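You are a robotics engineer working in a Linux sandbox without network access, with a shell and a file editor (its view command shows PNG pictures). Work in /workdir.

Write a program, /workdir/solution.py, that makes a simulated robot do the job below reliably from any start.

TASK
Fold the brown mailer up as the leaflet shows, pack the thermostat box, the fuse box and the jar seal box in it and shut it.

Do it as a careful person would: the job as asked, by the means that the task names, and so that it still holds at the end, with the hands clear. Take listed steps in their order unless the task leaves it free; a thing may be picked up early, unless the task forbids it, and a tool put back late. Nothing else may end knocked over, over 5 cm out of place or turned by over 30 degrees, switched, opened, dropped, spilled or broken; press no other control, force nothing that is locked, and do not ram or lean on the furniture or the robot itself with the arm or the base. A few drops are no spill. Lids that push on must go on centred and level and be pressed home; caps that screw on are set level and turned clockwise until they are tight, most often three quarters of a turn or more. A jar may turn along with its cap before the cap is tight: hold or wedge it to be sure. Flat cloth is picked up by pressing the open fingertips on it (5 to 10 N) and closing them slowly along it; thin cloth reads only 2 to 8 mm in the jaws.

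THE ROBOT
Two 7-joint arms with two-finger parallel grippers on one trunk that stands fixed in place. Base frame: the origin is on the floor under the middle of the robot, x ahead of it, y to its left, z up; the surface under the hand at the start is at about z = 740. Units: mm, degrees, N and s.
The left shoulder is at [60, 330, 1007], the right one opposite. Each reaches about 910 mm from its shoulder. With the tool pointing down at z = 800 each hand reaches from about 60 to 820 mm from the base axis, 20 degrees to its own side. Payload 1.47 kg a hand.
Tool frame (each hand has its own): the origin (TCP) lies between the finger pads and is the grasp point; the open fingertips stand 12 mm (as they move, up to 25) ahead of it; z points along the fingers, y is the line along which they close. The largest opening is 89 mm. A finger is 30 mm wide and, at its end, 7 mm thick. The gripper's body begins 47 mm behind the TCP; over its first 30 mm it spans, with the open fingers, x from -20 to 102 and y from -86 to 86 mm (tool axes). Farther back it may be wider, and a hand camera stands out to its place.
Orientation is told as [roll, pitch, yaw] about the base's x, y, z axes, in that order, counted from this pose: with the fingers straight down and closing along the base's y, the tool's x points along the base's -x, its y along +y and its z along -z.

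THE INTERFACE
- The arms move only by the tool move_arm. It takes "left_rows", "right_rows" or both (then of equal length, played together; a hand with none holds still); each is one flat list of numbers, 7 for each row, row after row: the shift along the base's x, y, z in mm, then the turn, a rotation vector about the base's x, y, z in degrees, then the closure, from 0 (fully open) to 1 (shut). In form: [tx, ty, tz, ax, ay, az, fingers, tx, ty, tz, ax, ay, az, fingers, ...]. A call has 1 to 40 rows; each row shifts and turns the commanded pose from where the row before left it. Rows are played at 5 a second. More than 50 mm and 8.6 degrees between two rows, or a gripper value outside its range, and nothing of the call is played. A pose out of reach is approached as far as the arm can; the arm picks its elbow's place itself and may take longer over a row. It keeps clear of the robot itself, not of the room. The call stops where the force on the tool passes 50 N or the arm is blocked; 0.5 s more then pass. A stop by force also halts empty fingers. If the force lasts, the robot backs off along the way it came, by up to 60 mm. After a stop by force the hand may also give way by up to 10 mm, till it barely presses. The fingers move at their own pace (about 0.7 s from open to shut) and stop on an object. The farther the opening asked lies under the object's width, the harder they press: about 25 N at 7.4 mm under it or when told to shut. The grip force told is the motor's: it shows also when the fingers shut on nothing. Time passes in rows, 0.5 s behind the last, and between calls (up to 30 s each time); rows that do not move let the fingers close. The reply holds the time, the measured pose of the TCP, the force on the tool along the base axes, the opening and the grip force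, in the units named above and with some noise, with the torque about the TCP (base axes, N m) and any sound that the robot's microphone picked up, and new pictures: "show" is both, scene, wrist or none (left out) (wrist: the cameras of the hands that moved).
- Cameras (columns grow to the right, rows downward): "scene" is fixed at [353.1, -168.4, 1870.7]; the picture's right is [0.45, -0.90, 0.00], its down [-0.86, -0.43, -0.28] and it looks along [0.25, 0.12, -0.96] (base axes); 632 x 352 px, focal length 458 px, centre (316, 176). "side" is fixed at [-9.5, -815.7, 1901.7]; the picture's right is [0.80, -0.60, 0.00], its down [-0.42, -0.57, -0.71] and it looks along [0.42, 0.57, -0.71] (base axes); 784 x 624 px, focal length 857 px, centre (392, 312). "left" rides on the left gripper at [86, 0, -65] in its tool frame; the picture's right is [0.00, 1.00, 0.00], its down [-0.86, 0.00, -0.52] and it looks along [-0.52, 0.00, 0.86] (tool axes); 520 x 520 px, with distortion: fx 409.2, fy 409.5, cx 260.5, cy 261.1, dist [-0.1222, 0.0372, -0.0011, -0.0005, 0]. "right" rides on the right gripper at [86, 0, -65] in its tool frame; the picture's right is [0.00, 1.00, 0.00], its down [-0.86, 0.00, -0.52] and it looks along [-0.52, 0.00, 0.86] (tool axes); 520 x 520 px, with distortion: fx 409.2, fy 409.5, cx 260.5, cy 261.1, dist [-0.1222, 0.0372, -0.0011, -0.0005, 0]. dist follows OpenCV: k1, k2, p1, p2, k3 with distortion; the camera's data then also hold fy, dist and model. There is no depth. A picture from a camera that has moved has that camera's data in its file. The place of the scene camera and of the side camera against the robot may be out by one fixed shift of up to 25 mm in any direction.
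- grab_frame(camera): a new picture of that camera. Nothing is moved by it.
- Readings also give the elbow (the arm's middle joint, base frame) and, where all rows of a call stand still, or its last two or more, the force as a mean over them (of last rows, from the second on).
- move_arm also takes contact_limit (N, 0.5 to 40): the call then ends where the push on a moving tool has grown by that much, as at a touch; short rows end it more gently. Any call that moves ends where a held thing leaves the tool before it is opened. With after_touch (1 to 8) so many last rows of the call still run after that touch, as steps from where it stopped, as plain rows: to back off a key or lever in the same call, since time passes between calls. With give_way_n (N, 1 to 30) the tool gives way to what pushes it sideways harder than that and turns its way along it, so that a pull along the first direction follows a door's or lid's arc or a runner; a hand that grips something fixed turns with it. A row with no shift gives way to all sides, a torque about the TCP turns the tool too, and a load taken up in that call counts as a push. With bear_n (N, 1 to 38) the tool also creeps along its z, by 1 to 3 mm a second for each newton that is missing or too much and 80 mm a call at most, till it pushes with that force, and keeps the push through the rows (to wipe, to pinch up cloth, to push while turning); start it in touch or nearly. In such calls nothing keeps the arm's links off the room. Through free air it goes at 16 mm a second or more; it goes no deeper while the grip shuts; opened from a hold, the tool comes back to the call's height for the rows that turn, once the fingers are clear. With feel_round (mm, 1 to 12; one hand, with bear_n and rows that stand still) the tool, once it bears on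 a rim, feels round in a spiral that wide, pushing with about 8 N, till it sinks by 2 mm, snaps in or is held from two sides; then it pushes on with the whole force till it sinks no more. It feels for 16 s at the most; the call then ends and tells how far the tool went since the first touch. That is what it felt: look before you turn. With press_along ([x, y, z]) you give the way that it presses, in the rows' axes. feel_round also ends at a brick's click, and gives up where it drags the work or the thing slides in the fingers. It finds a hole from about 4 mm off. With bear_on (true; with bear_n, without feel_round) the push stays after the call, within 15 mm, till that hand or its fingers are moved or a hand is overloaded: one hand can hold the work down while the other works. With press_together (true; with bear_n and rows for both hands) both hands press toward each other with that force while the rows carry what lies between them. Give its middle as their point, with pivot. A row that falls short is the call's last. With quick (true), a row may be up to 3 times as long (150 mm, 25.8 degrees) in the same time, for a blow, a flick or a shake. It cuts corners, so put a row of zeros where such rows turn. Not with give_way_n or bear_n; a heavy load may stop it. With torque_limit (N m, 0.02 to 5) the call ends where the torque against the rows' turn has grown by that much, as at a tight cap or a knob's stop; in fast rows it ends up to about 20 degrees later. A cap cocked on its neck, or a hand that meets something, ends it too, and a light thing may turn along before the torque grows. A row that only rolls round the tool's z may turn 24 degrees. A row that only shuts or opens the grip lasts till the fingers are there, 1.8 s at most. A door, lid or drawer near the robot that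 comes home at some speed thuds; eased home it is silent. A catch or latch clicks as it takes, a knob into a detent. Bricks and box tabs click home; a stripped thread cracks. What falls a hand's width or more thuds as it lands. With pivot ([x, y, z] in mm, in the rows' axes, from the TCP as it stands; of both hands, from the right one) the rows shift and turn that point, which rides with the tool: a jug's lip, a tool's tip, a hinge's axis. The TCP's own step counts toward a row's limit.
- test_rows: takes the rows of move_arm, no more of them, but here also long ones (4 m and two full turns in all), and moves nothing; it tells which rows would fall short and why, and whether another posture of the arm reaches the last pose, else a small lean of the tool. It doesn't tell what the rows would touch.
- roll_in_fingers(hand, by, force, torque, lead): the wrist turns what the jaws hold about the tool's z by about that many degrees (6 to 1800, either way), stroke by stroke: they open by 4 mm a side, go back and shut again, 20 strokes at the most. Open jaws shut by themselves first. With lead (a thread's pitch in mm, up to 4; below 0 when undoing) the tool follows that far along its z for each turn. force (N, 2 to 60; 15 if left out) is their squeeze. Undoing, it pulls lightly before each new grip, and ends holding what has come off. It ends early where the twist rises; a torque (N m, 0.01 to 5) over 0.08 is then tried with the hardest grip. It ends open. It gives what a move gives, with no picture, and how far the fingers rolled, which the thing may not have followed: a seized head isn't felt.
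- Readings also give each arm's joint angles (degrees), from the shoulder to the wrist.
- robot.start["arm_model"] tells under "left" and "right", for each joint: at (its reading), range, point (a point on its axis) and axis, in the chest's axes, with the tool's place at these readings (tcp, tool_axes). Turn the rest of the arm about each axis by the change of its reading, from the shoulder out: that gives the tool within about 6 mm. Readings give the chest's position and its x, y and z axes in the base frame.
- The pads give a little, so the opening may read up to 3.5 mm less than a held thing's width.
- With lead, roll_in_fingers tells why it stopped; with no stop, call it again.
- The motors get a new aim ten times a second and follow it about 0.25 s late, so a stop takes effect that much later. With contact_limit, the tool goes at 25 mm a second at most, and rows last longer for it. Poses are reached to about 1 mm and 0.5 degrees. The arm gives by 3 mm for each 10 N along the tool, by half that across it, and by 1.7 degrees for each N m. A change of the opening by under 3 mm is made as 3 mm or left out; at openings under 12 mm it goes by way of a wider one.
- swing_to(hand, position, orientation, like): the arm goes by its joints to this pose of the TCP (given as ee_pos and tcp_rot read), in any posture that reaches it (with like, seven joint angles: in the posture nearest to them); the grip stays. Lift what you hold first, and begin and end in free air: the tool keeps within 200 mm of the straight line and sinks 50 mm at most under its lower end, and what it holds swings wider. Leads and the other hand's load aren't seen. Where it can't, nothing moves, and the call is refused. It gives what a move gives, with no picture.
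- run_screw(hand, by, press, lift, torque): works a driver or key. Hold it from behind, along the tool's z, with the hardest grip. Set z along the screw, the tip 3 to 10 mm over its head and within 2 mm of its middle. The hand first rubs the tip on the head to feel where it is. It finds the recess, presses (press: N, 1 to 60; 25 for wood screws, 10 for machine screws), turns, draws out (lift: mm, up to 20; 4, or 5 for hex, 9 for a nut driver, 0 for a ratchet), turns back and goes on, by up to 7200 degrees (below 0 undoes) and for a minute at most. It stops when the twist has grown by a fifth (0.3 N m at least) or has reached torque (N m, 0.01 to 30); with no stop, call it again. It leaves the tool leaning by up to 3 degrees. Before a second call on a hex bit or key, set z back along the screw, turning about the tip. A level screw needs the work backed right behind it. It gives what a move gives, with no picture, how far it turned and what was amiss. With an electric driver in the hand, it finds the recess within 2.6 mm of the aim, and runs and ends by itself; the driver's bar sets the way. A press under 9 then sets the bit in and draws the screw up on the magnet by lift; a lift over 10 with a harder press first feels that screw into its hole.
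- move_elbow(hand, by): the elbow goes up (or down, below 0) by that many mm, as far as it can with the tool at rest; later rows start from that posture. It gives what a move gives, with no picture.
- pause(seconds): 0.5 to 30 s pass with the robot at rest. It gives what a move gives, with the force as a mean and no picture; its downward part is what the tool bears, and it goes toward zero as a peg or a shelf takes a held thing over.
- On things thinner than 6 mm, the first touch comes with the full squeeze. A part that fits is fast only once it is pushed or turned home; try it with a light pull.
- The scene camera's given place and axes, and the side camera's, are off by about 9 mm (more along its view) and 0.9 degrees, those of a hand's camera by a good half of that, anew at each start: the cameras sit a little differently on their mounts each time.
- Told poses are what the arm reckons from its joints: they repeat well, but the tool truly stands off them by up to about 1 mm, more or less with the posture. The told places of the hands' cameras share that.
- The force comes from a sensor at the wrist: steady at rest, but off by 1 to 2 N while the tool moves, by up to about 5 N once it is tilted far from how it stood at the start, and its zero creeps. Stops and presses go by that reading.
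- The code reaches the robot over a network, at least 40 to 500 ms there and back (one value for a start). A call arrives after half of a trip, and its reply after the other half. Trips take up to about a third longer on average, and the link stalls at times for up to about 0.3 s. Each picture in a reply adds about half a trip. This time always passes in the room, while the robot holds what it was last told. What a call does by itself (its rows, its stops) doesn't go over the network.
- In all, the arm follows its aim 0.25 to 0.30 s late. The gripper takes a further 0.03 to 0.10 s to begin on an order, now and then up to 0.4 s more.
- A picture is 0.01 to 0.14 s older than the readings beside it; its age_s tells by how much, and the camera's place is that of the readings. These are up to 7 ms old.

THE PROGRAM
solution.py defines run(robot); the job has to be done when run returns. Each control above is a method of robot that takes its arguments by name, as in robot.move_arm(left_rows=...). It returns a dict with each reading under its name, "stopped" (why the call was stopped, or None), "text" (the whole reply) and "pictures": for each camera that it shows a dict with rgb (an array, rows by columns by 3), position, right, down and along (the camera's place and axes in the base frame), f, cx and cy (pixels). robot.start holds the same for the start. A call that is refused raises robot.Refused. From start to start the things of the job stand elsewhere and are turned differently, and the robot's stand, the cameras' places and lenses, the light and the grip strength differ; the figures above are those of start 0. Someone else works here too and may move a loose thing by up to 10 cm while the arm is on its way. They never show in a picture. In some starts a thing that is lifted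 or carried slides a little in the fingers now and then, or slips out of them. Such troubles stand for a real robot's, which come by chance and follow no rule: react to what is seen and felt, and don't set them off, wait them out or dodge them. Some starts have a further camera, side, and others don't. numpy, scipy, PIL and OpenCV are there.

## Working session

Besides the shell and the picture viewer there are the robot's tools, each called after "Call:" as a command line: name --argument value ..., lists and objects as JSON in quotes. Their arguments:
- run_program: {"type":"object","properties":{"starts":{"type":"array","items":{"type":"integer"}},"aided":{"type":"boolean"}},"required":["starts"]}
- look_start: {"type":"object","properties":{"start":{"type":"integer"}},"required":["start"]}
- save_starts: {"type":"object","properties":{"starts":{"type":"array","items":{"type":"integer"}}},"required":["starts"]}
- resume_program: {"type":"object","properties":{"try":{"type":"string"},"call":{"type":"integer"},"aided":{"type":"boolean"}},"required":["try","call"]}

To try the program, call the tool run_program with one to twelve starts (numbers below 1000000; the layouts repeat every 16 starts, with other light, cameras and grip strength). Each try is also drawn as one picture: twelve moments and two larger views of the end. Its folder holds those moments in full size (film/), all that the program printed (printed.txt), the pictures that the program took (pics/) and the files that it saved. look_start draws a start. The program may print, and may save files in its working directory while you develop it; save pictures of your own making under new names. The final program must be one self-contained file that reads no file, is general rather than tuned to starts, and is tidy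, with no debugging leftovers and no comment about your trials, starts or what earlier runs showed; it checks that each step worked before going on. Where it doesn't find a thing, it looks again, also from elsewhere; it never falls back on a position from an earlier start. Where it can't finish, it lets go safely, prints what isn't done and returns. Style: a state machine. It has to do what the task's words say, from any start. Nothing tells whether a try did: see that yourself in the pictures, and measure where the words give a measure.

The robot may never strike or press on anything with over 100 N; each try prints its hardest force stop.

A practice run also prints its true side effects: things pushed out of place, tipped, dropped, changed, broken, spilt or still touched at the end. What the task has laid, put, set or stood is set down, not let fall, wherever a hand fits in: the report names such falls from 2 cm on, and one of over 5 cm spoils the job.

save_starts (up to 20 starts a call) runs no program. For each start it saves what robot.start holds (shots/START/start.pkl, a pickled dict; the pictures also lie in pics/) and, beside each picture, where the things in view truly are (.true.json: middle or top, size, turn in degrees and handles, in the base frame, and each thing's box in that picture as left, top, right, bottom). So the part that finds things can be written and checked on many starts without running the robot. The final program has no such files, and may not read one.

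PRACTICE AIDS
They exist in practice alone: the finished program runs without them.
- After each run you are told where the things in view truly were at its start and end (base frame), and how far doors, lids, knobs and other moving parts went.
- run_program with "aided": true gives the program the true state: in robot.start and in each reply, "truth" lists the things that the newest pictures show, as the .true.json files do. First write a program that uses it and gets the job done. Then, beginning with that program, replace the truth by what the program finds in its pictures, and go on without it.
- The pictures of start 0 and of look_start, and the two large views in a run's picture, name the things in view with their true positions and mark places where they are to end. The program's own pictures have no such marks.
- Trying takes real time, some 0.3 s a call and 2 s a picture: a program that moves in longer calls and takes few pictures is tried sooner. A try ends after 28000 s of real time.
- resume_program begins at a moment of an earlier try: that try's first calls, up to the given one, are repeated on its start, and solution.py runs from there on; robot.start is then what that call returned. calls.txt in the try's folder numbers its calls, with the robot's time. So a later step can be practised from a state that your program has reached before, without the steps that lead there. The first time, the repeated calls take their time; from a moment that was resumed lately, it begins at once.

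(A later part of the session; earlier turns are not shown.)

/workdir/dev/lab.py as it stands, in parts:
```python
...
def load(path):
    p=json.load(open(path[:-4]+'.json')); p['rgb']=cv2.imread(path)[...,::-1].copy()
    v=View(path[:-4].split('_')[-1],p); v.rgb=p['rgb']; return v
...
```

Call:
run_program --starts '[1,2,3,4,5,6]' --aided true

```text
start 1: the program ran to its end; ended at 692 s after 280 calls; force stops 0; side effects: none; picture: runs/060_start1/film.png
truly, at the start (base frame, mm): brown mailer middle [603.0, 178.0, 741.0], turned -85.0 degrees; thermostat box middle [866.0, -160.0, 758.0], turned -98.0 degrees; brown mailer inside top [607.0, 178.0, 743.0], turned -85.0 degrees; fuse box middle [787.0, -149.0, 758.0], turned -98.0 degrees; jar seal box middle [708.0, -138.0, 758.0], turned -98.0 degrees; brown mailer front wall middle [526.0, 172.0, 741.0], turned to 0.0 degrees (shut 90.0, open 0.0); brown mailer left front ear middle [518.0, 282.0, 741.0], turned to -0.0 degrees (shut 90.0, open 0.0); machine base middle [701.0, -700.0, 763.0], turned -90.0 degrees; yellow plug middle [630.0, -516.0, 746.0], turned 90.0 degrees; brown mailer right front ear middle [536.0, 61.0, 741.0], turned to -0.0 degrees (shut 90.0, open 0.0); brown mailer left outer wall middle [594.0, 300.0, 741.0], turned to -0.0 degrees (shut 90.0, open 0.0); yellow plug middle [630.0, -474.0, 746.0], turned 90.0 degrees; red plug middle [630.0, -884.0, 746.0], turned 90.0 degrees; brown mailer left wall top middle [591.0, 332.0, 741.0], turned to -0.0 degrees (shut 90.0, open 0.0); brown mailer left inner wall middle [588.0, 363.0, 741.0], turned to -0.0 degrees (shut 90.0, open 0.0); blue plug middle [630.0, -431.0, 746.0], turned 90.0 degrees
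truly, at the end (base frame, mm): brown mailer middle [569.0, 112.0, 741.0], turned -87.0 degrees; thermostat box middle [866.0, -160.0, 758.0], turned -98.0 degrees; brown mailer inside top [573.0, 112.0, 743.0], turned -87.0 degrees; fuse box middle [787.0, -149.0, 758.0], turned -98.0 degrees; jar seal box middle [575.0, 73.0, 751.0], turned -177.0 degrees; yellow plug middle [630.0, -516.0, 746.0], turned 90.0 degrees; yellow plug middle [630.0, -474.0, 746.0], turned 90.0 degrees; blue plug middle [630.0, -431.0, 746.0], turned 90.0 degrees; blue plug middle [630.0, -389.0, 746.0], turned 90.0 degrees; yellow lead middle [719.0, -495.0, 743.0]; machine base middle [701.0, -700.0, 763.0], turned -90.0 degrees; brown mailer left lid wing middle [620.0, 217.0, 847.0], turned to -14.0 degrees (shut 90.0, open 0.0); blue lead middle [719.0, -410.0, 743.0]; brown mailer left wall top middle [564.0, 202.0, 799.0], turned to 94.1 degrees (shut 90.0, open 0.0); brown mailer left front ear middle [536.0, 200.0, 769.0], turned to 89.4 degrees (shut 90.0, open 0.0); brown mailer left outer wall middle [564.0, 205.0, 771.0], turned to 89.5 degrees (shut 90.0, open 0.0)
truly, parts that move: brown mailer front wall turns from 90 (shut) to 0 (open) degrees: 0 at the start, 0 to 148.2 on the way, 89.3 at the end; brown mailer left front ear turns from 90 (shut) to 0 (open) degrees: -0 at the start, -31.8 to 155.8 on the way, 89.4 at the end; brown mailer right front ear turns from 90 (shut) to 0 (open) degrees: -0 at the start, -31.8 to 153 on the way, 89.4 at the end; brown mailer left outer wall turns from 90 (shut) to 0 (open) degrees: -0 at the start, -0 to 90.4 on the way, 89.5 at the end; brown mailer left wall top turns from 90 (shut) to 0 (open) degrees: -0 at the start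, -0 to 94.3 on the way, 94.1 at the end; brown mailer left inner wall turns from 90 (shut) to 0 (open) degrees: -0 at the start, -0 to 109.1 on the way, 85.2 at the end; brown mailer left back ear turns from 90 (shut) to 0 (open) degrees: 0 at the start, -59.2 to 150.2 on the way, 89.4 at the end; brown mailer back wall turns from 90 (shut) to 0 (open) degrees: -0 at the start, -0 to 157.2 on the way, 89.4 at the end
pack: the thermostat box is not where it was seen
pack: the thermostat box is not where it was seen
pack: the thermostat box is not where it was seen
pack: the thermostat box is not where it was seen
pack: the thermostat box is not where it was seen
pack: the thermostat box is not where it was seen
pack: the thermostat box is not where it was seen
Not done: pack and the steps after it.

start 2: the program ran to its end; ended at 1064 s after 434 calls; force stops 0; side effects: none; picture: runs/060_start2/film.png
truly, at the start (base frame, mm): brown mailer middle [636.0, 218.0, 741.0], turned -104.0 degrees; thermostat box middle [735.0, -251.0, 758.0], turned 173.0 degrees; brown mailer inside top [640.0, 217.0, 743.0], turned -104.0 degrees; fuse box middle [745.0, -171.0, 758.0], turned 173.0 degrees; jar seal box middle [754.0, -92.0, 758.0], turned 173.0 degrees; brown mailer front wall middle [560.0, 236.0, 741.0], turned to 0.0 degrees (shut 90.0, open 0.0); brown mailer right front ear middle [535.0, 128.0, 741.0], turned to -0.0 degrees (shut 90.0, open 0.0); brown mailer left front ear middle [588.0, 344.0, 741.0], turned to -0.0 degrees (shut 90.0, open 0.0); brown mailer right outer wall middle [607.0, 99.0, 741.0], turned to -0.0 degrees (shut 90.0, open 0.0); brown mailer right wall top middle [599.0, 67.0, 741.0], turned to -0.0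 degrees (shut 90.0, open 0.0); brown mailer left outer wall middle [665.0, 337.0, 741.0], turned to -0.0 degrees (shut 90.0, open 0.0); brown mailer right inner wall middle [591.0, 37.0, 741.0], turned to -0.0 degrees (shut 90.0, open 0.0); brown mailer left wall top middle [672.0, 368.0, 741.0], turned to -0.0 degrees (shut 90.0, open 0.0); brown mailer back wall middle [712.0, 199.0, 741.0], turned to -0.0 degrees (shut 90.0, open 0.0); brown mailer right back ear middle [684.0, 92.0, 741.0], turned to 0.0 degrees (shut 90.0, open 0.0); brown mailer left inner wall middle [680.0, 399.0, 741.0], turned to -0.0 degrees (shut 90.0, open 0.0)
truly, at the end (base frame, mm): brown mailer middle [580.0, 110.0, 741.0], turned -87.0 degrees; thermostat box middle [578.0, 114.0, 751.0], turned -178.0 degrees; brown mailer inside top [584.0, 110.0, 743.0], turned -87.0 degrees; fuse box middle [579.0, 155.0, 751.0], turned -176.0 degrees; jar seal box middle [582.0, 70.0, 751.0], turned -177.0 degrees; brown mailer right wall top middle [584.0, 20.0, 799.0], turned to 90.5 degrees (shut 90.0, open 0.0); brown mailer left wall top middle [576.0, 200.0, 800.0], turned to 78.0 degrees (shut 90.0, open 0.0); brown mailer right front ear middle [556.0, 18.0, 769.0], turned to 89.4 degrees (shut 90.0, open 0.0); brown mailer right outer wall middle [584.0, 16.0, 771.0], turned to 89.5 degrees (shut 90.0, open 0.0); brown mailer right lid wing middle [585.0, 27.0, 776.0], turned to 88.9 degrees (shut 90.0, open 0.0); brown mailer right inner wall middle [584.0, 23.0, 771.0], turned to 88.8 degrees (shut 90.0, open 0.0); brown mailer left outer wall middle [576.0, 203.0, 771.0], turned to 89.6 degrees (shut 90.0, open 0.0); brown mailer left lid wing middle [577.0, 192.0, 776.0], turned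 to 89.0 degrees (shut 90.0, open 0.0); brown mailer left inner wall middle [576.0, 196.0, 773.0], turned to 101.1 degrees (shut 90.0, open 0.0); brown mailer left back ear middle [603.0, 201.0, 769.0], turned to 89.4 degrees (shut 90.0, open 0.0); brown mailer left front ear middle [548.0, 198.0, 769.0], turned to 89.4 degrees (shut 90.0, open 0.0)
truly, parts that move: brown mailer front wall turns from 90 (shut) to 0 (open) degrees: 0 at the start, 0 to 148.6 on the way, 89.1 at the end; brown mailer right front ear turns from 90 (shut) to 0 (open) degrees: -0 at the start, -33.6 to 157.9 on the way, 89.4 at the end; brown mailer left front ear turns from 90 (shut) to 0 (open) degrees: -0 at the start, -33.6 to 154.7 on the way, 89.4 at the end; brown mailer right outer wall turns from 90 (shut) to 0 (open) degrees: -0 at the start, -0 to 90.4 on the way, 89.5 at the end; brown mailer right wall top turns from 90 (shut) to 0 (open) degrees: -0 at the start, -0 to 98.6 on the way, 90.5 at the end; brown mailer left outer wall turns from 90 (shut) to 0 (open) degrees: -0 at the start, -0.1 to 90.4 on the way, 89.6 at the end; brown mailer right inner wall turns from 90 (shut) to 0 (open) degrees: -0 at the start, -0 to 111.2 on the way, 88.8 at the end; brown mailer left wall top turns from 90 (shut) to 0 (open) degrees: -0 at the start, -0 to 81.4 on the way, 78 at the end
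back wall: the back wall has sprung back
shut: the lid does not go down
The mailer is folded, packed and shut.

start 3: the program ran to its end; ended at 458 s after 184 calls; force stops 0; side effects: none; picture: runs/060_start3/film.png
truly, at the start (base frame, mm): brown mailer middle [650.0, 200.0, 741.0], turned -94.0 degrees; thermostat box middle [742.0, -243.0, 758.0], turned -155.0 degrees; brown mailer inside top [654.0, 199.0, 743.0], turned -94.0 degrees; fuse box middle [708.0, -170.0, 758.0], turned -155.0 degrees; jar seal box middle [674.0, -98.0, 758.0], turned -155.0 degrees; brown mailer front wall middle [572.0, 206.0, 741.0], turned to 0.0 degrees (shut 90.0, open 0.0); brown mailer right front ear middle [565.0, 95.0, 741.0], turned to -0.0 degrees (shut 90.0, open 0.0); brown mailer left front ear middle [582.0, 316.0, 741.0], turned to -0.0 degrees (shut 90.0, open 0.0); brown mailer right outer wall middle [640.0, 77.0, 741.0], turned to -0.0 degrees (shut 90.0, open 0.0); brown mailer right wall top middle [637.0, 45.0, 741.0], turned to -0.0 degrees (shut 90.0, open 0.0); brown mailer right inner wall middle [635.0, 14.0, 741.0], turned to -0.0 degrees (shut 90.0, open 0.0); brown mailer left outer wall middle [659.0, 322.0, 741.0], turned to -0.0 degrees (shut 90.0, open 0.0); brown mailer left wall top middle [662.0, 354.0, 741.0], turned to -0.0 degrees (shut 90.0, open 0.0); brown mailer back wall middle [728.0, 193.0, 741.0], turned to -0.0 degrees (shut 90.0, open 0.0); brown mailer right back ear middle [717.0, 83.0, 741.0], turned to 0.0 degrees (shut 90.0, open 0.0); brown mailer left inner wall middle [664.0, 385.0, 741.0], turned to -0.0 degrees (shut 90.0, open 0.0)
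truly, at the end (base frame, mm): brown mailer middle [612.0, 219.0, 741.0], turned -74.0 degrees; thermostat box middle [742.0, -243.0, 758.0], turned -155.0 degrees; brown mailer inside top [616.0, 220.0, 743.0], turned -74.0 degrees; fuse box middle [708.0, -170.0, 758.0], turned -155.0 degrees; jar seal box middle [674.0, -98.0, 758.0], turned -155.0 degrees; brown mailer left inner wall middle [562.0, 398.0, 742.0], turned to -0.0 degrees (shut 90.0, open 0.0); brown mailer left lid wing middle [649.0, 336.0, 846.0], turned to -15.3 degrees (shut 90.0, open 0.0); brown mailer left front ear middle [528.0, 310.0, 768.0], turned to -11.6 degrees (shut 90.0, open 0.0); brown mailer left wall top middle [570.0, 368.0, 742.0], turned to -0.0 degrees (shut 90.0, open 0.0); yellow plug middle [680.0, -524.0, 746.0], turned 90.0 degrees; yellow plug middle [680.0, -566.0, 746.0], turned 90.0 degrees; brown mailer left outer wall middle [579.0, 337.0, 742.0], turned to 0.3 degrees (shut 90.0, open 0.0); blue plug middle [680.0, -481.0, 746.0], turned 90.0 degrees; blue plug middle [680.0, -439.0, 746.0], turned 90.0 degrees; brown mailer left back ear middle [641.0, 341.0, 768.0], turned to -23.3 degrees (shut 90.0, open 0.0); brown mailer tuck flap middle [679.0, 238.0, 918.0], turned to -0.0 degrees (shut 90.0, open 0.0)
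truly, parts that move: brown mailer front wall turns from 90 (shut) to 0 (open) degrees: 0 at the start, 0 to 147.8 on the way, 83.8 at the end; brown mailer right front ear turns from 90 (shut) to 0 (open) degrees: -0 at the start, -30.5 to -0 on the way, -11.6 at the end; brown mailer left front ear turns from 90 (shut) to 0 (open) degrees: -0 at the start, -30.5 to -0 on the way, -11.6 at the end; brown mailer right outer wall turns from 90 (shut) to 0 (open) degrees: -0 at the start, -0 to 6.5 on the way, 0.5 at the end; brown mailer right wall top turns from 90 (shut) to 0 (open) degrees: -0 at the start, -0 to 1 on the way, 0.9 at the end; brown mailer right inner wall turns from 90 (shut) to 0 (open) degrees: -0 at the start, -0 to 0.5 on the way, 0.5 at the end; brown mailer left outer wall turns from 90 (shut) to 0 (open) degrees: -0 at the start, -0 to 0.7 on the way, 0.3 at the end; brown mailer left wall top turns from 90 (shut) to 0 (open) degrees: -0 at the start, -0 to -0 on the way, -0 at the end
    REACH #108 right hand out of reach, approached as far as the arm can: row 10 (row 10: the arm is stretched; short by 35.0 mm and 0.0 degrees) [772.2  66.1 806. ] [ 16.   85.8  10.2  23.2  52.7  58
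right ears: the right hand stopped: out of reach
    REACH #129 right hand out of reach, approached as far as the arm can: row 9 (row 9: the arm is stretched; short by 11.0 mm and 0.0 degrees) [772.2  67.  818.1] [ 18.6  85.2  -3.7  22.   66.   61.7
right ears: the right hand stopped: out of reach
    REACH #151 right hand out of reach, approached as far as the arm can: row 10 (row 10: the arm is stretched; short by 35.0 mm and 0.0 degrees) [772.2  68.3 806.9] [ 11.5  90.8  46.7  19.7  11.8  55
right ears: the right hand stopped: out of reach
    REACH #172 right hand out of reach, approached as far as the arm can: row 9 (row 9: the arm is stretched; short by 23.0 mm and 0.0 degrees) [773.5  68.9 829.2] [ 13.8  85.6  24.5  21.9  36.1  57.4
right ears: the right hand stopped: out of reach
Not done: right ears and the steps after it.

start 4: the program ran to its end; ended at 720 s after 350 calls; force stops 0; side effects: none; picture: runs/060_start4/film.png
truly, at the start (base frame, mm): brown mailer middle [573.0, 161.0, 741.0], turned -99.0 degrees; thermostat box middle [598.0, -121.0, 758.0], turned 101.0 degrees; brown mailer inside top [577.0, 160.0, 743.0], turned -99.0 degrees; fuse box middle [677.0, -105.0, 758.0], turned 101.0 degrees; jar seal box middle [755.0, -89.0, 758.0], turned 101.0 degrees; brown mailer right inner wall middle [543.0, -23.0, 741.0], turned to -0.0 degrees (shut 90.0, open 0.0); brown mailer right wall top middle [548.0, 8.0, 741.0], turned to -0.0 degrees (shut 90.0, open 0.0); brown mailer right front ear middle [480.0, 63.0, 741.0], turned to -0.0 degrees (shut 90.0, open 0.0); brown mailer right outer wall middle [553.0, 40.0, 741.0], turned to -0.0 degrees (shut 90.0, open 0.0); brown mailer front wall middle [496.0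, 173.0, 741.0], turned to 0.0 degrees (shut 90.0, open 0.0); brown mailer left front ear middle [515.0, 282.0, 741.0], turned to -0.0 degrees (shut 90.0, open 0.0); spares order board middle [682.0, -104.0, 745.0], turned 101.0 degrees; brown mailer right back ear middle [631.0, 39.0, 741.0], turned to 0.0 degrees (shut 90.0, open 0.0); brown mailer left outer wall middle [592.0, 282.0, 741.0], turned to -0.0 degrees (shut 90.0, open 0.0); brown mailer left wall top middle [597.0, 314.0, 741.0], turned to -0.0 degrees (shut 90.0, open 0.0); brown mailer left inner wall middle [602.0, 345.0, 741.0], turned to -0.0 degrees (shut 90.0, open 0.0)
truly, at the end (base frame, mm): brown mailer middle [547.0, 229.0, 741.0], turned -81.0 degrees; thermostat box middle [598.0, -121.0, 758.0], turned 101.0 degrees; brown mailer inside top [551.0, 229.0, 743.0], turned -81.0 degrees; fuse box middle [677.0, -105.0, 758.0], turned 101.0 degrees; jar seal box middle [755.0, -89.0, 758.0], turned 101.0 degrees; brown mailer left inner wall middle [528.0, 348.0, 801.0], turned to 69.6 degrees (shut 90.0, open 0.0); brown mailer left wall top middle [525.0, 368.0, 780.0], turned to 33.0 degrees (shut 90.0, open 0.0); yellow plug middle [580.0, -524.0, 746.0], turned 90.0 degrees; yellow plug middle [580.0, -566.0, 746.0], turned 90.0 degrees; blue plug middle [580.0, -481.0, 746.0], turned 90.0 degrees; brown mailer left lid wing middle [603.0, 341.0, 844.0], turned to -9.1 degrees (shut 90.0, open 0.0); blue plug middle [580.0, -439.0, 746.0], turned 90.0 degrees; brown mailer left front ear middle [498.0, 319.0, 772.0], turned to 70.2 degrees (shut 90.0, open 0.0); brown mailer left outer wall middle [529.0, 344.0, 759.0], turned to 36.8 degrees (shut 90.0, open 0.0); brown mailer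 left back ear middle [566.0, 328.0, 773.0], turned to 74.5 degrees (shut 90.0, open 0.0); yellow lead middle [669.0, -545.0, 743.0]
truly, parts that move: brown mailer right inner wall turns from 90 (shut) to 0 (open) degrees: -0 at the start, -0 to 0.4 on the way, 0.4 at the end; brown mailer right wall top turns from 90 (shut) to 0 (open) degrees: -0 at the start, -0 to 1.1 on the way, 0.9 at the end; brown mailer right front ear turns from 90 (shut) to 0 (open) degrees: -0 at the start, -35.6 to 156.6 on the way, 82.4 at the end; brown mailer right outer wall turns from 90 (shut) to 0 (open) degrees: -0 at the start, -0 to 8.4 on the way, 0.6 at the end; brown mailer front wall turns from 90 (shut) to 0 (open) degrees: 0 at the start, 0 to 149.2 on the way, 78.9 at the end; brown mailer left front ear turns from 90 (shut) to 0 (open) degrees: -0 at the start, -35.6 to 154.7 on the way, 70.2 at the end; brown mailer right back ear turns from 90 (shut) to 0 (open) degrees: 0 at the start, -15.8 to 155 on the way, 80.8 at the end; brown mailer left outer wall turns from 90 (shut) to 0 (open) degrees: -0 at the start, -0 to 90.5 on the way, 36.8 at the end
left side: the inner wall does not lie against the outer one
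left side: the inner wall does not lie against the outer one
left side: the inner wall does not lie against the outer one
left side: the inner wall does not lie against the outer one
Not done: left side and the steps after it.

start 5: the program ran to its end; ended at 748 s after 314 calls; force stops 0; side effects: none; picture: runs/060_start5/film.png
truly, at the start (base frame, mm): brown mailer middle [600.0, 157.0, 741.0], turned -92.0 degrees; thermostat box middle [747.0, -275.0, 758.0], turned -133.0 degrees; brown mailer inside top [604.0, 157.0, 743.0], turned -92.0 degrees; fuse box middle [688.0, -221.0, 758.0], turned -133.0 degrees; jar seal box middle [629.0, -167.0, 758.0], turned -133.0 degrees; brown mailer front wall middle [523.0, 160.0, 741.0], turned to 0.0 degrees (shut 90.0, open 0.0); spares order board middle [684.0, -218.0, 745.0], turned -133.0 degrees; brown mailer right front ear middle [519.0, 49.0, 741.0], turned to -0.0 degrees (shut 90.0, open 0.0); brown mailer left front ear middle [528.0, 271.0, 741.0], turned to -0.0 degrees (shut 90.0, open 0.0); brown mailer right inner wall middle [593.0, -30.0, 741.0], turned to -0.0 degrees (shut 90.0, open 0.0); brown mailer right outer wall middle [595.0, 34.0, 741.0], turned to -0.0 degrees (shut 90.0, open 0.0); brown mailer right wall top middle [594.0, 2.0, 741.0], turned to -0.0 degrees (shut 90.0, open 0.0); brown mailer left outer wall middle [605.0, 279.0, 741.0], turned to -0.0 degrees (shut 90.0, open 0.0); brown mailer left wall top middle [607.0, 311.0, 741.0], turned to -0.0 degrees (shut 90.0, open 0.0); brown mailer back wall middle [679.0, 154.0, 741.0], turned to -0.0 degrees (shut 90.0, open 0.0); brown mailer right back ear middle [672.0, 42.0, 741.0], turned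 to 0.0 degrees (shut 90.0, open 0.0)
truly, at the end (base frame, mm): brown mailer middle [562.0, 209.0, 741.0], turned -72.0 degrees; thermostat box middle [747.0, -275.0, 758.0], turned -133.0 degrees; brown mailer inside top [566.0, 211.0, 743.0], turned -72.0 degrees; fuse box middle [688.0, -221.0, 758.0], turned -133.0 degrees; jar seal box middle [629.0, -167.0, 758.0], turned -133.0 degrees; brown mailer left lid wing middle [591.0, 326.0, 846.0], turned to -11.6 degrees (shut 90.0, open 0.0); blue plug middle [630.0, -531.0, 746.0], turned 90.0 degrees; yellow plug middle [630.0, -574.0, 746.0], turned 90.0 degrees; blue plug middle [630.0, -489.0, 746.0], turned 90.0 degrees; yellow plug middle [630.0, -616.0, 746.0], turned 90.0 degrees; brown mailer left wall top middle [535.0, 296.0, 799.0], turned to 94.1 degrees (shut 90.0, open 0.0); brown mailer left outer wall middle [534.0, 299.0, 771.0], turned to 89.5 degrees (shut 90.0, open 0.0); brown mailer left front ear middle [509.0, 287.0, 769.0], turned to 89.4 degrees (shut 90.0, open 0.0); brown mailer left inner wall middle [536.0, 292.0, 771.0], turned to 85.2 degrees (shut 90.0, open 0.0); brown mailer left back ear middle [562.0, 304.0, 769.0], turned to 89.4 degrees (shut 90.0, open 0.0); brown mailer tuck flap middle [630.0, 231.0, 918.0], turned to -0.0 degrees (shut 90.0, open 0.0)
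truly, parts that move: brown mailer front wall turns from 90 (shut) to 0 (open) degrees: 0 at the start, 0 to 149.3 on the way, 89.4 at the end; brown mailer right front ear turns from 90 (shut) to 0 (open) degrees: -0 at the start, -36.2 to 160.1 on the way, 83.9 at the end; brown mailer left front ear turns from 90 (shut) to 0 (open) degrees: -0 at the start, -36.2 to 156.2 on the way, 89.4 at the end; brown mailer right inner wall turns from 90 (shut) to 0 (open) degrees: -0 at the start, -0.6 to 13 on the way, 1.2 at the end; brown mailer right outer wall turns from 90 (shut) to 0 (open) degrees: -0 at the start, -5.6 to 6.7 on the way, 0.7 at the end; brown mailer right wall top turns from 90 (shut) to 0 (open) degrees: -0 at the start, -0 to 27.2 on the way, 25.6 at the end; brown mailer left outer wall turns from 90 (shut) to 0 (open) degrees: -0 at the start, -0 to 90.4 on the way, 89.5 at the end; brown mailer left wall top turns from 90 (shut) to 0 (open) degrees: -0 at the start, -0 to 94.2 on the way, 94.1 at the end
right side: the inner wall does not lie against the outer one
right side: the inner wall does not lie against the outer one
right side: the inner wall does not lie against the outer one
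right side: the inner wall does not lie against the outer one
Not done: right side and the steps after it.

start 6: the program ran to its end; ended at 1118 s after 525 calls; force stops 0; side effects: none; picture: runs/060_start6/film.png
truly, at the start (base frame, mm): brown mailer middle [574.0, 190.0, 741.0], turned -65.0 degrees; thermostat box middle [534.0, -219.0, 758.0], turned 122.0 degrees; brown mailer inside top [577.0, 191.0, 743.0], turned -65.0 degrees; fuse box middle [602.0, -176.0, 758.0], turned 122.0 degrees; jar seal box middle [670.0, -134.0, 758.0], turned 122.0 degrees; brown mailer left front ear middle [458.0, 258.0, 741.0], turned to -0.0 degrees (shut 90.0, open 0.0); brown mailer front wall middle [503.0, 157.0, 741.0], turned to 0.0 degrees (shut 90.0, open 0.0); spares order board middle [606.0, -174.0, 745.0], turned 122.0 degrees; brown mailer left outer wall middle [522.0, 301.0, 741.0], turned to -0.0 degrees (shut 90.0, open 0.0); brown mailer left wall top middle [509.0, 330.0, 741.0], turned to -0.0 degrees (shut 90.0, open 0.0); brown mailer left inner wall middle [495.0, 359.0, 741.0], turned to -0.0 degrees (shut 90.0, open 0.0); brown mailer left back ear middle [596.0, 323.0, 741.0], turned to 0.0 degrees (shut 90.0, open 0.0); brown mailer right front ear middle [551.0, 57.0, 741.0], turned to -0.0 degrees (shut 90.0, open 0.0); brown mailer back wall middle [645.0, 223.0, 741.0], turned to -0.0 degrees (shut 90.0, open 0.0); brown mailer right outer wall middle [626.0, 79.0, 741.0], turned to -0.0 degrees (shut 90.0, open 0.0); brown mailer right inner wall middle [653.0, 21.0, 741.0], turned to -0.0 degrees (shut 90.0, open 0.0)
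truly, at the end (base frame, mm): brown mailer middle [638.0, 115.0, 741.0], turned -88.0 degrees; thermostat box middle [631.0, 115.0, 751.0], turned -177.0 degrees; brown mailer inside top [642.0, 115.0, 743.0], turned -88.0 degrees; fuse box middle [625.0, 171.0, 751.0], turned -178.0 degrees; jar seal box middle [638.0, 65.0, 751.0], turned -177.0 degrees; yellow plug middle [580.0, -524.0, 746.0], turned 90.0 degrees; yellow plug middle [580.0, -566.0, 746.0], turned 90.0 degrees; blue plug middle [580.0, -481.0, 746.0], turned 90.0 degrees; blue plug middle [580.0, -439.0, 746.0], turned 90.0 degrees; yellow lead middle [669.0, -545.0, 743.0]; blue lead middle [669.0, -460.0, 743.0]; machine base middle [651.0, -750.0, 763.0], turned -90.0 degrees; brown mailer left lid wing middle [632.0, 197.0, 811.0], turned to 88.0 degrees (shut 90.0, open 0.0); brown mailer left wall top middle [635.0, 205.0, 799.0], turned to 92.3 degrees (shut 90.0, open 0.0)
truly, parts that move: brown mailer left front ear turns from 90 (shut) to 0 (open) degrees: -0 at the start, -35.7 to 156 on the way, 89.4 at the end; brown mailer front wall turns from 90 (shut) to 0 (open) degrees: 0 at the start, 0 to 149.1 on the way, 90.9 at the end; brown mailer left outer wall turns from 90 (shut) to 0 (open) degrees: -0 at the start, -0 to 90.4 on the way, 89.5 at the end; brown mailer left wall top turns from 90 (shut) to 0 (open) degrees: -0 at the start, -0 to 94.2 on the way, 92.3 at the end; brown mailer left inner wall turns from 90 (shut) to 0 (open) degrees: -0 at the start, -0 to 109.3 on the way, 87 at the end; brown mailer left back ear turns from 90 (shut) to 0 (open) degrees: 0 at the start, -61.9 to 152.7 on the way, 89.4 at the end; brown mailer right front ear turns from 90 (shut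) to 0 (open) degrees: -0 at the start, -35.7 to 154.5 on the way, 89.4 at the end; brown mailer back wall turns from 90 (shut) to 0 (open) degrees: -0 at the start, -0 to 157.6 on the way, 91.1 at the end
right side: the inner wall does not lie against the outer one
shut: the lid does not go down
shut: the lid does not go down
shut: the lid does not go down
shut: the lid does not go down
Not done: shut and the steps after it.
```

```bash
cd /workdir && grep -v SWING runs/060_start4/full.txt | cut -c1-170 | head -90
```

```text
STATE survey t=0 #0 
    calib [572.9 161.8  -9.3] err [-0.1  0.8 -0.3] 0.00 
    edge 445.9 [ 680.3 -104.   269.2  129.    10.9]
STATE slide_to_edge t=31 #16 
    see p9 sl [572.7 161.3  -9.1] err [-0.3  0.3 -0.1] 0.97 
    see p11 sl [507.1 198.1  11.1] err [0.1 1.1 0.1] 0.92 
    see p13 sl [506.7 197.6  11.4] err [-0.3  0.6  0.4] 0.93 
    see p15 sl [507.9 198.2  11.1] err [-0.1  1.2  0.1] 0.92 
STATE front_wall t=77 #44 
    see p17 slr [507.5 198.3  11.2] err [-0.5  1.3  0.2] 0.92 
    see p20 sl [507.5 198.3  11.1] err [-0.5  1.3  0.1] 0.92 
pin t=104 #60 l [22.8 35.4  3.9] F [-0.   0.5 21.7] gap 0.0 
front 144 t=126 #64 r [-16.4 -23.7  28.1] F [-7.2 -1.9  7.3] gap 0.0 
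front 149 t=128 #65 r [-14.1 -23.8  25.5] F [-10.2  -3.   10.2] gap 0.0 
front 152 t=129 #66 r [-12.6 -23.7  23.6] F [-12.4  -4.   12.5] gap 0.0 
    see p22 sr [509.6 198.3  11.5] err [-0.4  1.3 -0.5] 0.96 F=83
    see p24 sr [510.5 198.3  11.3] err [ 0.5  1.3 -0.7] 0.99 
pinch t=153 #77 r [-53.  -29.8  30.2] F [-0.5 -0.5  0. ] gap 3.2 
STATE back_wall t=158 #80 
    see p26 sl [556.9 204.3  19.4] err [-0.1  1.3 -0.6] 0.96 
pinch t=179 #91 l [130.9  89.   10.6] F [-1.4 -2.9  0.3] gap 3.2 
back 153 t=198 #98 l [-23.2  92.7  48.2] F [-2.7  4.4 16.1] gap 4.8 
back 157 t=200 #99 l [-25.7  93.1  45.1] F [-0.8  5.3 15.2] gap 4.8 
back 158 t=202 #100 l [-27.6  93.   42.5] F [ 2.2  5.6 16.4] gap 5.1 
back 160 t=204 #101 l [-29.8  93.1  39.4] F [ 4.8  2.9 15.4] gap 6.1 
back 163 t=206 #102 l [-37.2  90.8  36.6] F [ 0.8  1.  16.4] gap 6.5 
back pressed t=206 #102 l [-37.2  90.8  36.6] F [ 0.8  1.  16.4] gap 6.5 
      true ([520.0, 198.0, 741.0], 10.0) B=152 F=82 LID=-7 eLB=-40 eLF=-15 wL=-34
    see p29 slr [546.3 202.6  28.8] err [-0.7  0.6 -0.2] 0.91 B=82 wL=-9
STATE right_ears t=224 #112 
    see p32 sl [546.6 202.5  28.9] err [-0.4  0.5 -0.1] 0.93 
pinch t=238 #118 l [-52.8  30.6  31.5] F [0.  0.  0.2] gap 2.9 
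    see p34 sr [554.6 205.6  15.1] err [-0.4  0.6  0.1] 0.90 
   ear back [ 0.8 -2.2 -0.1]
   ear front [-0.4 -1.4  0.4]
STATE left_ears t=272 #136 
    see p36 sr [554.4 205.4  14.8] err [-0.6  1.4 -0.2] 0.96 eRB=85/81
pinch t=288 #145 r [-50.9 -29.7  30.9] F [ 0.3 -0.5  0. ] gap 2.9 
    see p38 sl [554.9 204.1  14.4] err [ 0.9  1.1 -0.6] 0.93 eRB=85/81
   ear back [ 1.   1.7 -0.4]
   ear front [-0.6  1.4  0.2]
STATE left_side t=328 #164 
    see p40 sl [554.9 204.3  14.5] err [-0.1  1.3 -0.5] 0.96 eRB=85/81 eLB=85/80
rolled t=358 #177 l [-1.2 89.6 33.1] F [-0.8 -0.3  3. ] gap 10.1 
pressed t=368 #184 l [-1.7 85.  68.2] F [ 1.9 -4.5 12.4] gap 0.0 
rolled t=379 #192 l [-1.9 90.2 31.9] F [ 4.9 -1.4  1.6] gap 34.4 
rolled t=382 #194 l [-2.3 88.7 31.7] F [ 6.  -3.3 -0.7] gap 34.0 
rolled t=385 #196 l [-2.4 88.3 30.4] F [ 6.3 -5.2 -1.3] gap 34.0 
left side: the inner wall does not lie against the outer one
STATE left_side t=409 #204 
    see p42 slr [552.9 220.2  14.5] err [-0.1  1.2 -0.5] 0.93 eLF=85/72 eLB=84/80 LO=37 LT=58/33 LI=40/66
    see p45 sr [552.3 221.4  14.4] err [-0.7  2.4 -0.6] 0.94 eLF=85/72 eRB=85/81
pinch t=446 #218 r [-54.4 -30.   30.9] F [0.  0.1 0.2] gap 2.9 
    see p47 sl [555.9 203.3  14.9] err [ 0.9  1.3 -0.1] 0.93 eRB=85/81 eLB=84/80 LI=40/66
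rolled t=464 #227 l [-1.6 89.6 32.4] F [ 7.5 -3.2 -0.9] gap 10.1 
pressed t=473 #234 l [-1.9 84.8 66.5] F [ 0.9 -3.7 12.5] gap 0.0 
rolled t=483 #241 l [-1.5 90.6 31.7] F [ 4.7 -1.5  0.3] gap 34.0 
rolled t=487 #243 l [-1.6 88.7 30.4] F [ 5.2 -4.4 -1.7] gap 34.0 
rolled t=490 #245 l [-1.6 88.9 30.1] F [ 5.4 -4.3 -3.4] gap 34.0 
left side: the inner wall does not lie against the outer one
STATE left_side t=513 #253 
    see p49 slr [546.6 229.6   8.4] err [ 0.6  1.6 -0.6] 0.91 eLF=85/71 eLB=84/72 LO=35 LT=60/33 LI=42/69
    see p52 sr [546.1 231.    8.2] err [ 0.1  3.  -0.8] 0.95 eLF=85/71 eRB=85/81
pinch t=544 #265 r [-54.5 -30.3  30.4] F [0.2 0.3 0. ] gap 2.9 
    see p54 sl [556.  202.7  14.4] err [ 1.   0.7 -0.6] 0.88 eRB=85/81 eLB=84/72 LI=42/69
rolled t=562 #274 l [-1.9 89.6 32.3] F [ 5.2 -2.9  0.7] gap 10.1 
pressed t=572 #281 l [-1.5 85.2 66.8] F [ 0.4 -3.8 12.6] gap 0.0 
rolled t=582 #287 l [-0.9 90.4 32.2] F [ 3.4 -1.4  1.3] gap 34.4 
rolled t=585 #289 l [-1.  90.3 32.1] F [ 3.3 -2.2  0.2] gap 34.4 
rolled t=589 #292 l [-2.2 88.7 30.6] F [ 4.7 -4.1 -1.2] gap 34.0 
left side: the inner wall does not lie against the outer one
STATE left_side t=611 #299 
    see p56 slr [554.6 220.7  15.6] err [-0.4  1.7 -0.4] 0.89 eLF=85/75 eLB=83/71 LO=36 LT=60/33 LI=42/70
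    see p59 sr [553.8 221.9  15.5] err [-1.2  2.9 -0.5] 0.95 eLF=85/75
pinch t=646 #312 r [-52.9 -30.4  30.8] F [ 0.4 -0.1  0. ] gap 2.9 
    see p61 sl [557.  203.7  14.9] err [ 1.   0.7 -0.1] 0.93 eLB=83/71 LI=43/70
rolled t=665 #321 l [-1.7 89.6 32. ] F [ 5.8 -1.2 -1.2] gap 10.1 
pressed t=674 #327 l [-2.1 84.4 68.7] F [-4.6 -0.6 15.8] gap 0.0 
rolled t=683 #333 l [-1.7 91.1 31.5] F [-0.9  3.3  5.9] gap 34.0 
rolled t=686 #335 l [-1.6 89.1 30.3] F [-0.8 -1.1  2. ] gap 34.0 
rolled t=690 #337 l [-1.9 89.6 30. ] F [-0.2 -1.  -0.1] gap 34.0 
left side: the inner wall does not lie against the outer one
Not done: left side and the steps after it.
```

```bash
cd /workdir && grep -v SWING runs/060_start5/full.txt | cut -c1-170 | sed -n '/STATE back_wall/,$p' | head -70
```

```text
STATE back_wall t=164 #77 
    see p26 sl [561.1 205.4  20.3] err [-0.9 -0.6  0.3] 0.96 
pinch t=187 #88 l [131.2  88.9  11.1] F [-2.6 -2.   0.1] gap 2.9 
back 144 t=207 #95 l [-18.9  92.   52.8] F [ 2.3  3.  22.1] gap 3.2 
back 149 t=209 #96 l [-21.6  92.2  48.3] F [ 1.4  3.8 24.2] gap 3.2 
back 154 t=211 #97 l [-24.3  92.1  43.6] F [ 5.8  0.4 18.8] gap 3.2 
back 161 t=213 #98 l [-28.8  92.   38.3] F [ 5.3 -0.4 14.1] gap 3.2 
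back 160 t=215 #99 l [-31.5  91.5  37.2] F [ 6.  -1.4 18.9] gap 3.2 
back 159 t=217 #100 l [-33.2  91.6  36.6] F [ 8.3 -0.6 23.1] gap 3.2 
back 157 t=219 #101 l [-35.9  91.5  35.9] F [ 8.5  0.6 30.9] gap 3.2 
back pressed t=219 #101 l [-35.9  91.5  35.9] F [ 8.5  0.6 30.9] gap 3.2 
      true ([546.0, 203.0, 741.0], 20.0) B=164 F=78 LID=-22 eLB=-79 eLF=-16 wL=-38
    see p29 slr [561.1 205.9  28.3] err [ 0.1 -1.1  0.3] 0.83 B=92 eLB=-40/-44 wL=-11
STATE right_ears t=242 #111 
    see p32 sl [561.7 204.4  28. ] err [ 0.7 -2.6  0. ] 0.94 eLB=-40/-44
pinch t=257 #117 l [-54.7  30.1  31.1] F [0. 0. 0.] gap 2.9 
    see p34 sr [563.2 207.9  15.4] err [ 2.2 -0.1  0.4] 0.83 eLB=-40/-44
   ear back [ 0.1 -6.9 -0.1]
   ear front [-0.6 -1.5  0. ]
STATE left_ears t=295 #135 
    see p36 sr [563.3 205.2  15.5] err [ 1.3 -1.8  0.5] 0.93 eRB=85/5
pinch t=313 #144 r [-50.7 -30.3  31.2] F [ 0.6 -0.3  0.4] gap 2.9 
    see p38 sl [562.4 207.4  15.9] err [-0.6 -0.6  0.9] 0.89 eRB=85/5
   ear back [-2.   3.4  1.5]
   ear front [-0.9  1.4  0. ]
STATE left_side t=356 #163 
    see p40 sl [562.5 207.5  15.9] err [-0.5 -0.5  0.9] 0.93 eRB=85/5 eLB=85/79
rolled t=388 #175 l [-1.2 90.  32.3] F [0.1 0.9 2.9] gap 10.8 ['heard: click']
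pressed t=398 #181 l [-2.7 86.7 64.9] F [-7.   0.2 18.1] gap 0.0 
    see p42 sl [562.6 207.3  15.9] err [-0.4  0.3  0.9] 0.93 eRB=85/5 LO=89 LT=94 LI=85
STATE right_side t=408 #186 
    see p44 sl [563.7 206.4  15.9] err [ 0.7 -0.6  0.9] 0.91 
pinch t=429 #196 l [-49.5  29.7  30.5] F [ 0.4 -0.1 -0.2] gap 2.9 
    see p46 sr [564.9 208.6  16.4] err [ 1.9 -0.4  0.4] 0.83 
rolled t=467 #209 r [ -0.6 -90.9  30.8] F [0.4 0.2 2.9] gap 4.0 
right side: the inner wall does not lie against the outer one
STATE right_side t=485 #215 
    see p48 slr [563.6 209.3  16. ] err [0.6 0.3 0. ] 0.87 RO=6 RT=5/22 RI=5/-1
    see p51 sl [563.1 207.9  16.2] err [ 0.1 -1.1  0.2] 0.88 
pinch t=519 #227 l [-50.4  30.2  31. ] F [-0.   0.2  0. ] gap 2.9 
    see p53 sr [564.5 210.7  16.6] err [ 1.5  0.7 -0.4] 0.84 RO=6/0
rolled t=548 #239 r [ -0.  -90.6  30.6] F [ 0.1 -2.4  4.3] gap 4.0 
right side: the inner wall does not lie against the outer one
STATE right_side t=566 #245 
    see p55 slr [563.7 208.9  16.5] err [ 0.7 -0.1  0.5] 0.86 RO=7 RT=6/24 RI=5/-0
    see p58 sl [563.5 207.6  16.8] err [ 0.5 -1.4  0.8] 0.89 
pinch t=603 #258 l [-49.5  30.   31.7] F [-0.1  0.1 -0.2] gap 2.9 
    see p60 sr [564.4 209.7  16.9] err [ 1.4  0.7 -0.1] 0.85 RO=7/1
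rolled t=636 #271 r [  0.  -90.1  30.4] F [ 0.5 -1.9  3.1] gap 4.3 
right side: the inner wall does not lie against the outer one
STATE right_side t=652 #277 
    see p62 slr [563.4 209.6  17.1] err [0.4 0.6 0.1] 0.86 RO=7 RT=6/25 RI=6/-0
    see p65 sl [563.1 208.2  17.5] err [ 0.1 -0.8  0.5] 0.88 
pinch t=687 #289 l [-50.2  29.6  31.5] F [0.1 0.4 0.3] gap 2.9 
    see p67 sr [563.7 210.5  17.4] err [1.7 1.5 0.4] 0.84 RO=7/1
rolled t=719 #302 r [ -0.1 -90.9  30.8] F [ 0.3 -2.3  3.6] gap 4.3 
right side: the inner wall does not lie against the outer one
Not done: right side and the steps after it.
```

```bash
cd /workdir && ls runs/060_start5/pics | head -80 | tr '\n' ' '; ls runs/060_start5/film; python3 - <<'E'
import pickle
L=pickle.load(open('runs/060_start5/log.pkl','rb'))
for e in L:
    if e[0]=='follow' and 28<=e[1][0]<=40:
        print(e[1],{k[13:]:round(t['now']) for k,t in e[4].items() if 'now' in t and ('ear' in k or 'wall' in k[-5:] and abs(t['now'])>3)})
E
```

```text
000_left.json 000_left.png 000_right.json 000_right.png 000_scene.json 000_scene.png 000_side.json 000_side.png 001_scene.json 001_scene.png 003_left.json 003_left.png 006_left.json 006_left.png 008_left.json 008_left.png 012_right.json 012_right.png 015_right.json 015_right.png 017_right.json 017_right.png 020_scene.json 020_scene.png 024_scene.json 024_scene.png 025_left.json 025_left.png 039_scene.json 039_scene.png 040_left.json 040_left.png 043_scene.json 043_scene.png 044_left.json 044_left.png 052_scene.json 052_scene.png 053_left.json 053_left.png 056_scene.json 056_scene.png 057_left.json 057_left.png 058_right.json 058_right.png 061_scene.json 061_scene.png 062_left.json 062_left.png 086_scene.json 086_scene.png 087_right.json 087_right.png 090_scene.json 090_scene.png 091_right.json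 091_right.png 102_scene.json 102_scene.png 103_left.json 103_left.png 128_scene.json 128_scene.png 136_scene.json 136_scene.png 137_left.json 137_left.png 138_right.json 138_right.png 140_scene.json 140_scene.png 141_left.json 141_left.png 147_scene.json 147_scene.png 148_right.json 148_right.png 170_scene.json 170_scene.png 00_0s.png
01_41s.png
02_82s.png
03_137s.png
04_182s.png
05_261s.png
06_359s.png
07_423s.png
08_504s.png
09_589s.png
10_672s.png
11_748s.png
[29, 30, 31] {'right front ear': -16, 'left back ear': -44, 'left front ear': -16}
[32, 33] {'left front ear': -16, 'front wall': 78, 'back wall': 94, 'left back ear': -44, 'right front ear': -16}
[34, 35] {'front wall': 88, 'left front ear': -16, 'back wall': 93, 'left back ear': -44, 'right front ear': -16}
[36, 37] {'right front ear': 84, 'front wall': 84, 'right back ear': 5, 'back wall': 91, 'left front ear': -16}
[38, 39] {'front wall': 89, 'right front ear': 84, 'back wall': 90, 'right back ear': 5, 'left front ear': -16}
[40, 41] {'front wall': 88, 'right front ear': 84, 'back wall': 85, 'right back ear': 5, 'left front ear': 84, 'left back ear': 79}
```

```bash
cd /workdir && ls runs/060_start5/pics/*.png | sed -n '30,42p' | tr '\n' ' '; python3 dev/tile.py /tmp/t.png 2 520 runs/060_start5/pics/148_right.png runs/060_start5/film/05_261s.png; cat dev/tile.py | head -20
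```

```text
runs/060_start5/pics/102_scene.png runs/060_start5/pics/103_left.png runs/060_start5/pics/128_scene.png runs/060_start5/pics/136_scene.png runs/060_start5/pics/137_left.png runs/060_start5/pics/138_right.png runs/060_start5/pics/140_scene.png runs/060_start5/pics/141_left.png runs/060_start5/pics/147_scene.png runs/060_start5/pics/148_right.png runs/060_start5/pics/170_scene.png runs/060_start5/pics/171_right.png runs/060_start5/pics/178_scene.png import sys,cv2,numpy as np,glob
# usage: tile.py out cols size files...  (optional crop=x0,y0,x1,y1)
out,cols,size=sys.argv[1],int(sys.argv[2]),int(sys.argv[3]); crop=None; ims=[]
for f in sys.argv[4:]:
    if f.startswith('crop='): crop=[int(x) for x in f[5:].split(',')] if f[5:] else None; continue
    im=cv2.imread(f)
    if crop: im=im[crop[1]:crop[3],crop[0]:crop[2]]
    im=cv2.resize(im,(size,int(size*im.shape[0]/im.shape[1])),interpolation=cv2.INTER_CUBIC if size>im.shape[1] else cv2.INTER_AREA)
    cv2.putText(im,f.split('/')[-1][:-4],(3,14),0,0.5,(0,255,255),1); ims.append(im)
h=max(i.shape[0] for i in ims); ims=[np.pad(i,((0,h-i.shape[0]),(0,0),(0,0))) for i in ims]
while len(ims)%cols: ims.append(np.zeros_like(ims[0]))
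cv2.imwrite(out,np.vstack([np.hstack(ims[i:i+cols]) for i in range(0,len(ims),cols)]))
```

View /tmp/t.png

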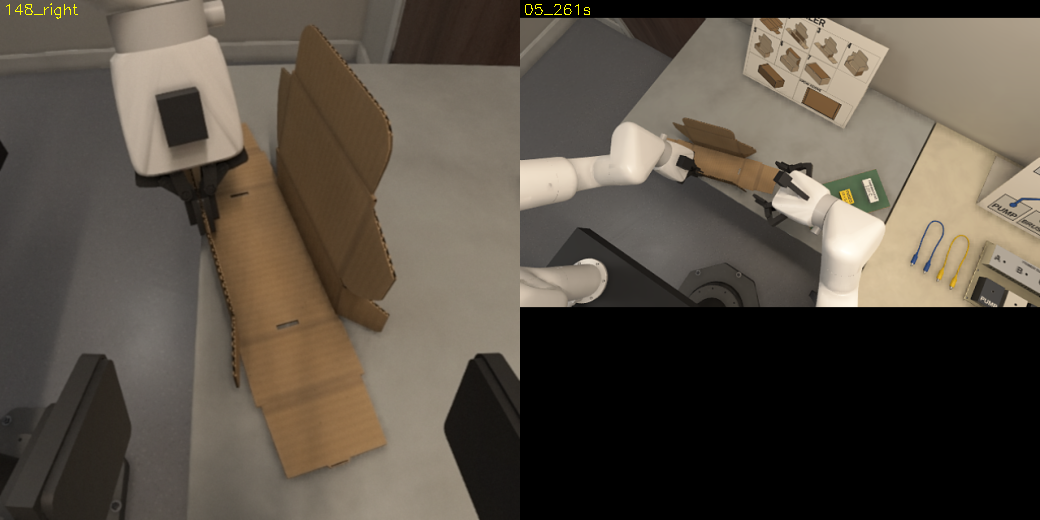

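```bash
cd /workdir && grep -v SWING runs/060_start2/full.txt | cut -c1-150 | sed -n '/STATE back_wall/,$p' | grep -v "spot\|refine\|gripped\|over t\|down t" | awk 'NR<=62 || /shut|lid|^56|^66|true/' | cut -c1-150
```

```text
STATE back_wall t=160 #65 
    see p22 sl [560.8 204.3  20.2] err [-0.2  1.3  0.2] 0.97 
pinch t=187 #77 l [131.4  89.4  10.4] F [-1.1 -2.6  0.2] gap 3.2 
back 151 t=210 #84 l [-22.4  93.5  51.3] F [-2.2  5.2 12.1] gap 5.0 
back 150 t=212 #85 l [-23.5  93.7  50.1] F [ 0.7  5.1 17.3] gap 6.1 
back 150 t=214 #86 l [-25.   94.4  48.5] F [ 4.7  3.7 19.1] gap 7.2 
back 151 t=216 #87 l [-26.8  95.   46.5] F [ 7.   3.8 20.7] gap 8.3 
back 157 t=219 #88 l [-33.1  93.2  41.4] F [ 5.3  1.4 16.4] gap 7.6 
back 162 t=221 #89 l [-37.8  92.8  37.6] F [ 3.7  1.7 16.1] gap 7.9 
back pressed t=221 #89 l [-37.8  92.8  37.6] F [ 3.7  1.7 16.1] gap 7.9 
      true ([504.0, 191.0, 741.0], 1.0) B=149 F=84 LID=-3 eLB=-30 eLF=-15 wL=-29
    see p25 slr [549.  197.9  30.2] err [-1.   1.9  0.2] 0.85 B=79 eLB=-30/-8 wL=-5
back wall: the back wall has sprung back
STATE back_wall t=269 #105 
    see p28 slr [549.  197.8  30.3] err [-1.   1.8  0.3] 0.88 B=79 wL=-5
    see p31 sr [547.8 199.   30.1] err [-2.2  3.   0.1] 0.94 eRB=0/-11
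pinch t=302 #116 r [-52.4 -30.5  31.6] F [ 1.3 -0.9  2.5] gap 2.9 
    see p33 sl [560.9 202.9  20. ] err [-1.1  1.9  0. ] 0.92 eRB=0/-11
pinch t=322 #126 l [53.  89.3 84.1] F [-1.  -4.2  0.7] gap 3.6 
back 159 t=339 #133 l [-24.8  91.7  45.2] F [0.5 0.3 2.4] gap 6.1 
back 160 t=341 #134 l [-27.5  92.1  42.7] F [1.5 0.5 4. ] gap 6.1 
back 161 t=343 #135 l [-30.4  92.1  41.4] F [2.1 1.5 9. ] gap 6.1 
back 159 t=345 #136 l [-31.7  92.1  41.1] F [ 3.9  1.  14.2] gap 6.1 
back 158 t=348 #137 l [-33.3  92.1  39.8] F [ 6.7  1.6 18.4] gap 6.1 
back 157 t=350 #138 l [-38.3  90.5  38.8] F [ 5.2 -0.4 23.5] gap 6.1 
back 155 t=352 #139 l [-39.   90.7  37.9] F [ 9.2 -2.2 27.1] gap 6.1 
back 154 t=354 #140 l [-40.2  91.1  37. ] F [11.8 -0.5 33.6] gap 6.1 
back pressed t=354 #140 l [-40.2  91.1  37. ] F [11.8 -0.5 33.6] gap 6.1 
      true ([517.0, 188.0, 742.0], 11.0) B=151 F=84 LID=-7 eLB=-39 eLF=-15 eRF=-15 wL=-33
    see p36 slr [555.3 198.   34.5] err [-0.7  2.  -0.5] 0.85 B=82 eLB=-31/-12 wL=-9
STATE right_ears t=377 #150 
    see p39 sl [554.6 197.7  34.5] err [-1.4  1.7 -0.5] 0.86 eLB=-32/-12
pinch t=395 #156 l [-51.8  29.5  31.1] F [ 0.4  0.1 -0.4] gap 2.9 
    see p41 sr [560.9 205.7  14.9] err [-1.1  2.7 -0.1] 0.85 eLB=-32/-12
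   ear back [ 0.9 -1.7 -0.5]
   ear front [-0.7 -2.2  0. ]
STATE left_ears t=437 #174 
    see p43 sr [559.9 205.7  14.9] err [-2.1  2.7 -0.1] 0.92 eRB=85/81
pinch t=458 #183 r [-50.  -30.3  31.1] F [ 1.6 -0.7  2.3] gap 2.9 
    see p45 sl [559.8 204.5  15. ] err [-0.2  1.5  0. ] 0.89 eRB=85/81
   ear back [ 0.6  1.7 -0.5]
   ear front [-1.   1.5 -0.7]
STATE left_side t=506 #202 
    see p47 sl [559.9 204.3  14.8] err [-1.1  2.3 -0.2] 0.96 eRB=85/81 eLB=85/80
rolled t=540 #214 l [-1.9 88.7 32. ] F [0.7 1.4 2.7] gap 10.4 
pressed t=552 #220 l [-3.3 85.5 65.9] F [-6.4  1.4 17.5] gap 0.0 ['heard: click']
    see p49 sl [560.2 204.4  14.9] err [-0.8  1.4 -0.1] 0.96 eRB=85/81 LO=88 LT=94/81 LI=85/98
STATE right_side t=562 #225 
    see p51 sl [560.3 203.   14.5] err [-0.7 -0.  -0.5] 0.96 LT=94/81 LI=85/98
pinch t=586 #234 l [-49.   30.4  31.2] F [ 1.   0.2 -0.4] gap 2.9 
    see p53 sr [560.4 204.6  14.2] err [-0.6  2.6  0.2] 0.96 eRB=85/81 LT=94/81 LI=85/98
rolled t=626 #247 r [  1.2 -90.   37.8] F [-2.  -5.8  9.7] gap 10.1 
pressed t=636 #253 r [ -0.9 -86.1  65. ] F [-3.6 -3.3 15.5] gap 0.0 ['heard: click']
    see p55 sr [560.7 205.2  13.8] err [-0.3  3.2 -0.2] 0.96 RO=88 RT=94 RI=85 LT=94/81 LI=85/98
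STATE slide_to_boxes t=643 #257 
    see p57 slr [568.4 113.    2.9] err [-0.6  2.  -0.1] 0.95 LT=94/81 LI=85/98
STATE pack t=664 #266 
    see p62 sl [567.6 112.7   2.9] err [-1.4  1.7 -0.1] 0.95 LT=94/81
STATE pack t=711 #285 
    see p66 sl [567.9 112.9   2.9] err [-1.1  1.9 -0.1] 0.96 LT=94/81
STATE pack t=760 #305 
    see p70 sl [567.6 115.6   2.6] err [-1.4  1.6 -0.4] 0.95 LT=94/81
STATE shut t=940 #380 
56 t=978 #396 l [-15.5  -0.9  91.1] F [-1.8  0.5  4.5] gap 33.8 
      true ([571.0, 115.0, 741.0], 2.0) B=91 F=90 LI=101 LID=53 LT=78 RI=89 RT=90 TK=115 eRF=89 wL=88 wR=89
66 t=980 #398 l [-16.6  -0.6  77.7] F [-0.7  0.3  3. ] gap 37.4 
      true ([575.0, 115.0, 741.0], 2.0) B=91 F=90 LI=101 LID=65 LT=78 RT=90 TK=107 eLF=89 eRF=89 wL=88 wR=89
lid pressed t=997 #407 l [-16.4  -1.4  80.6] F [-2.8 -0.1 -1.4] gap 18.7 
shut: the lid does not go down
STATE shut t=1020 #415 
lid pressed t=1056 #429 l [-18.3  -1.   57.6] F [-3.8  1.3 11.5] gap 0.0 
The mailer is folded, packed and shut.
```

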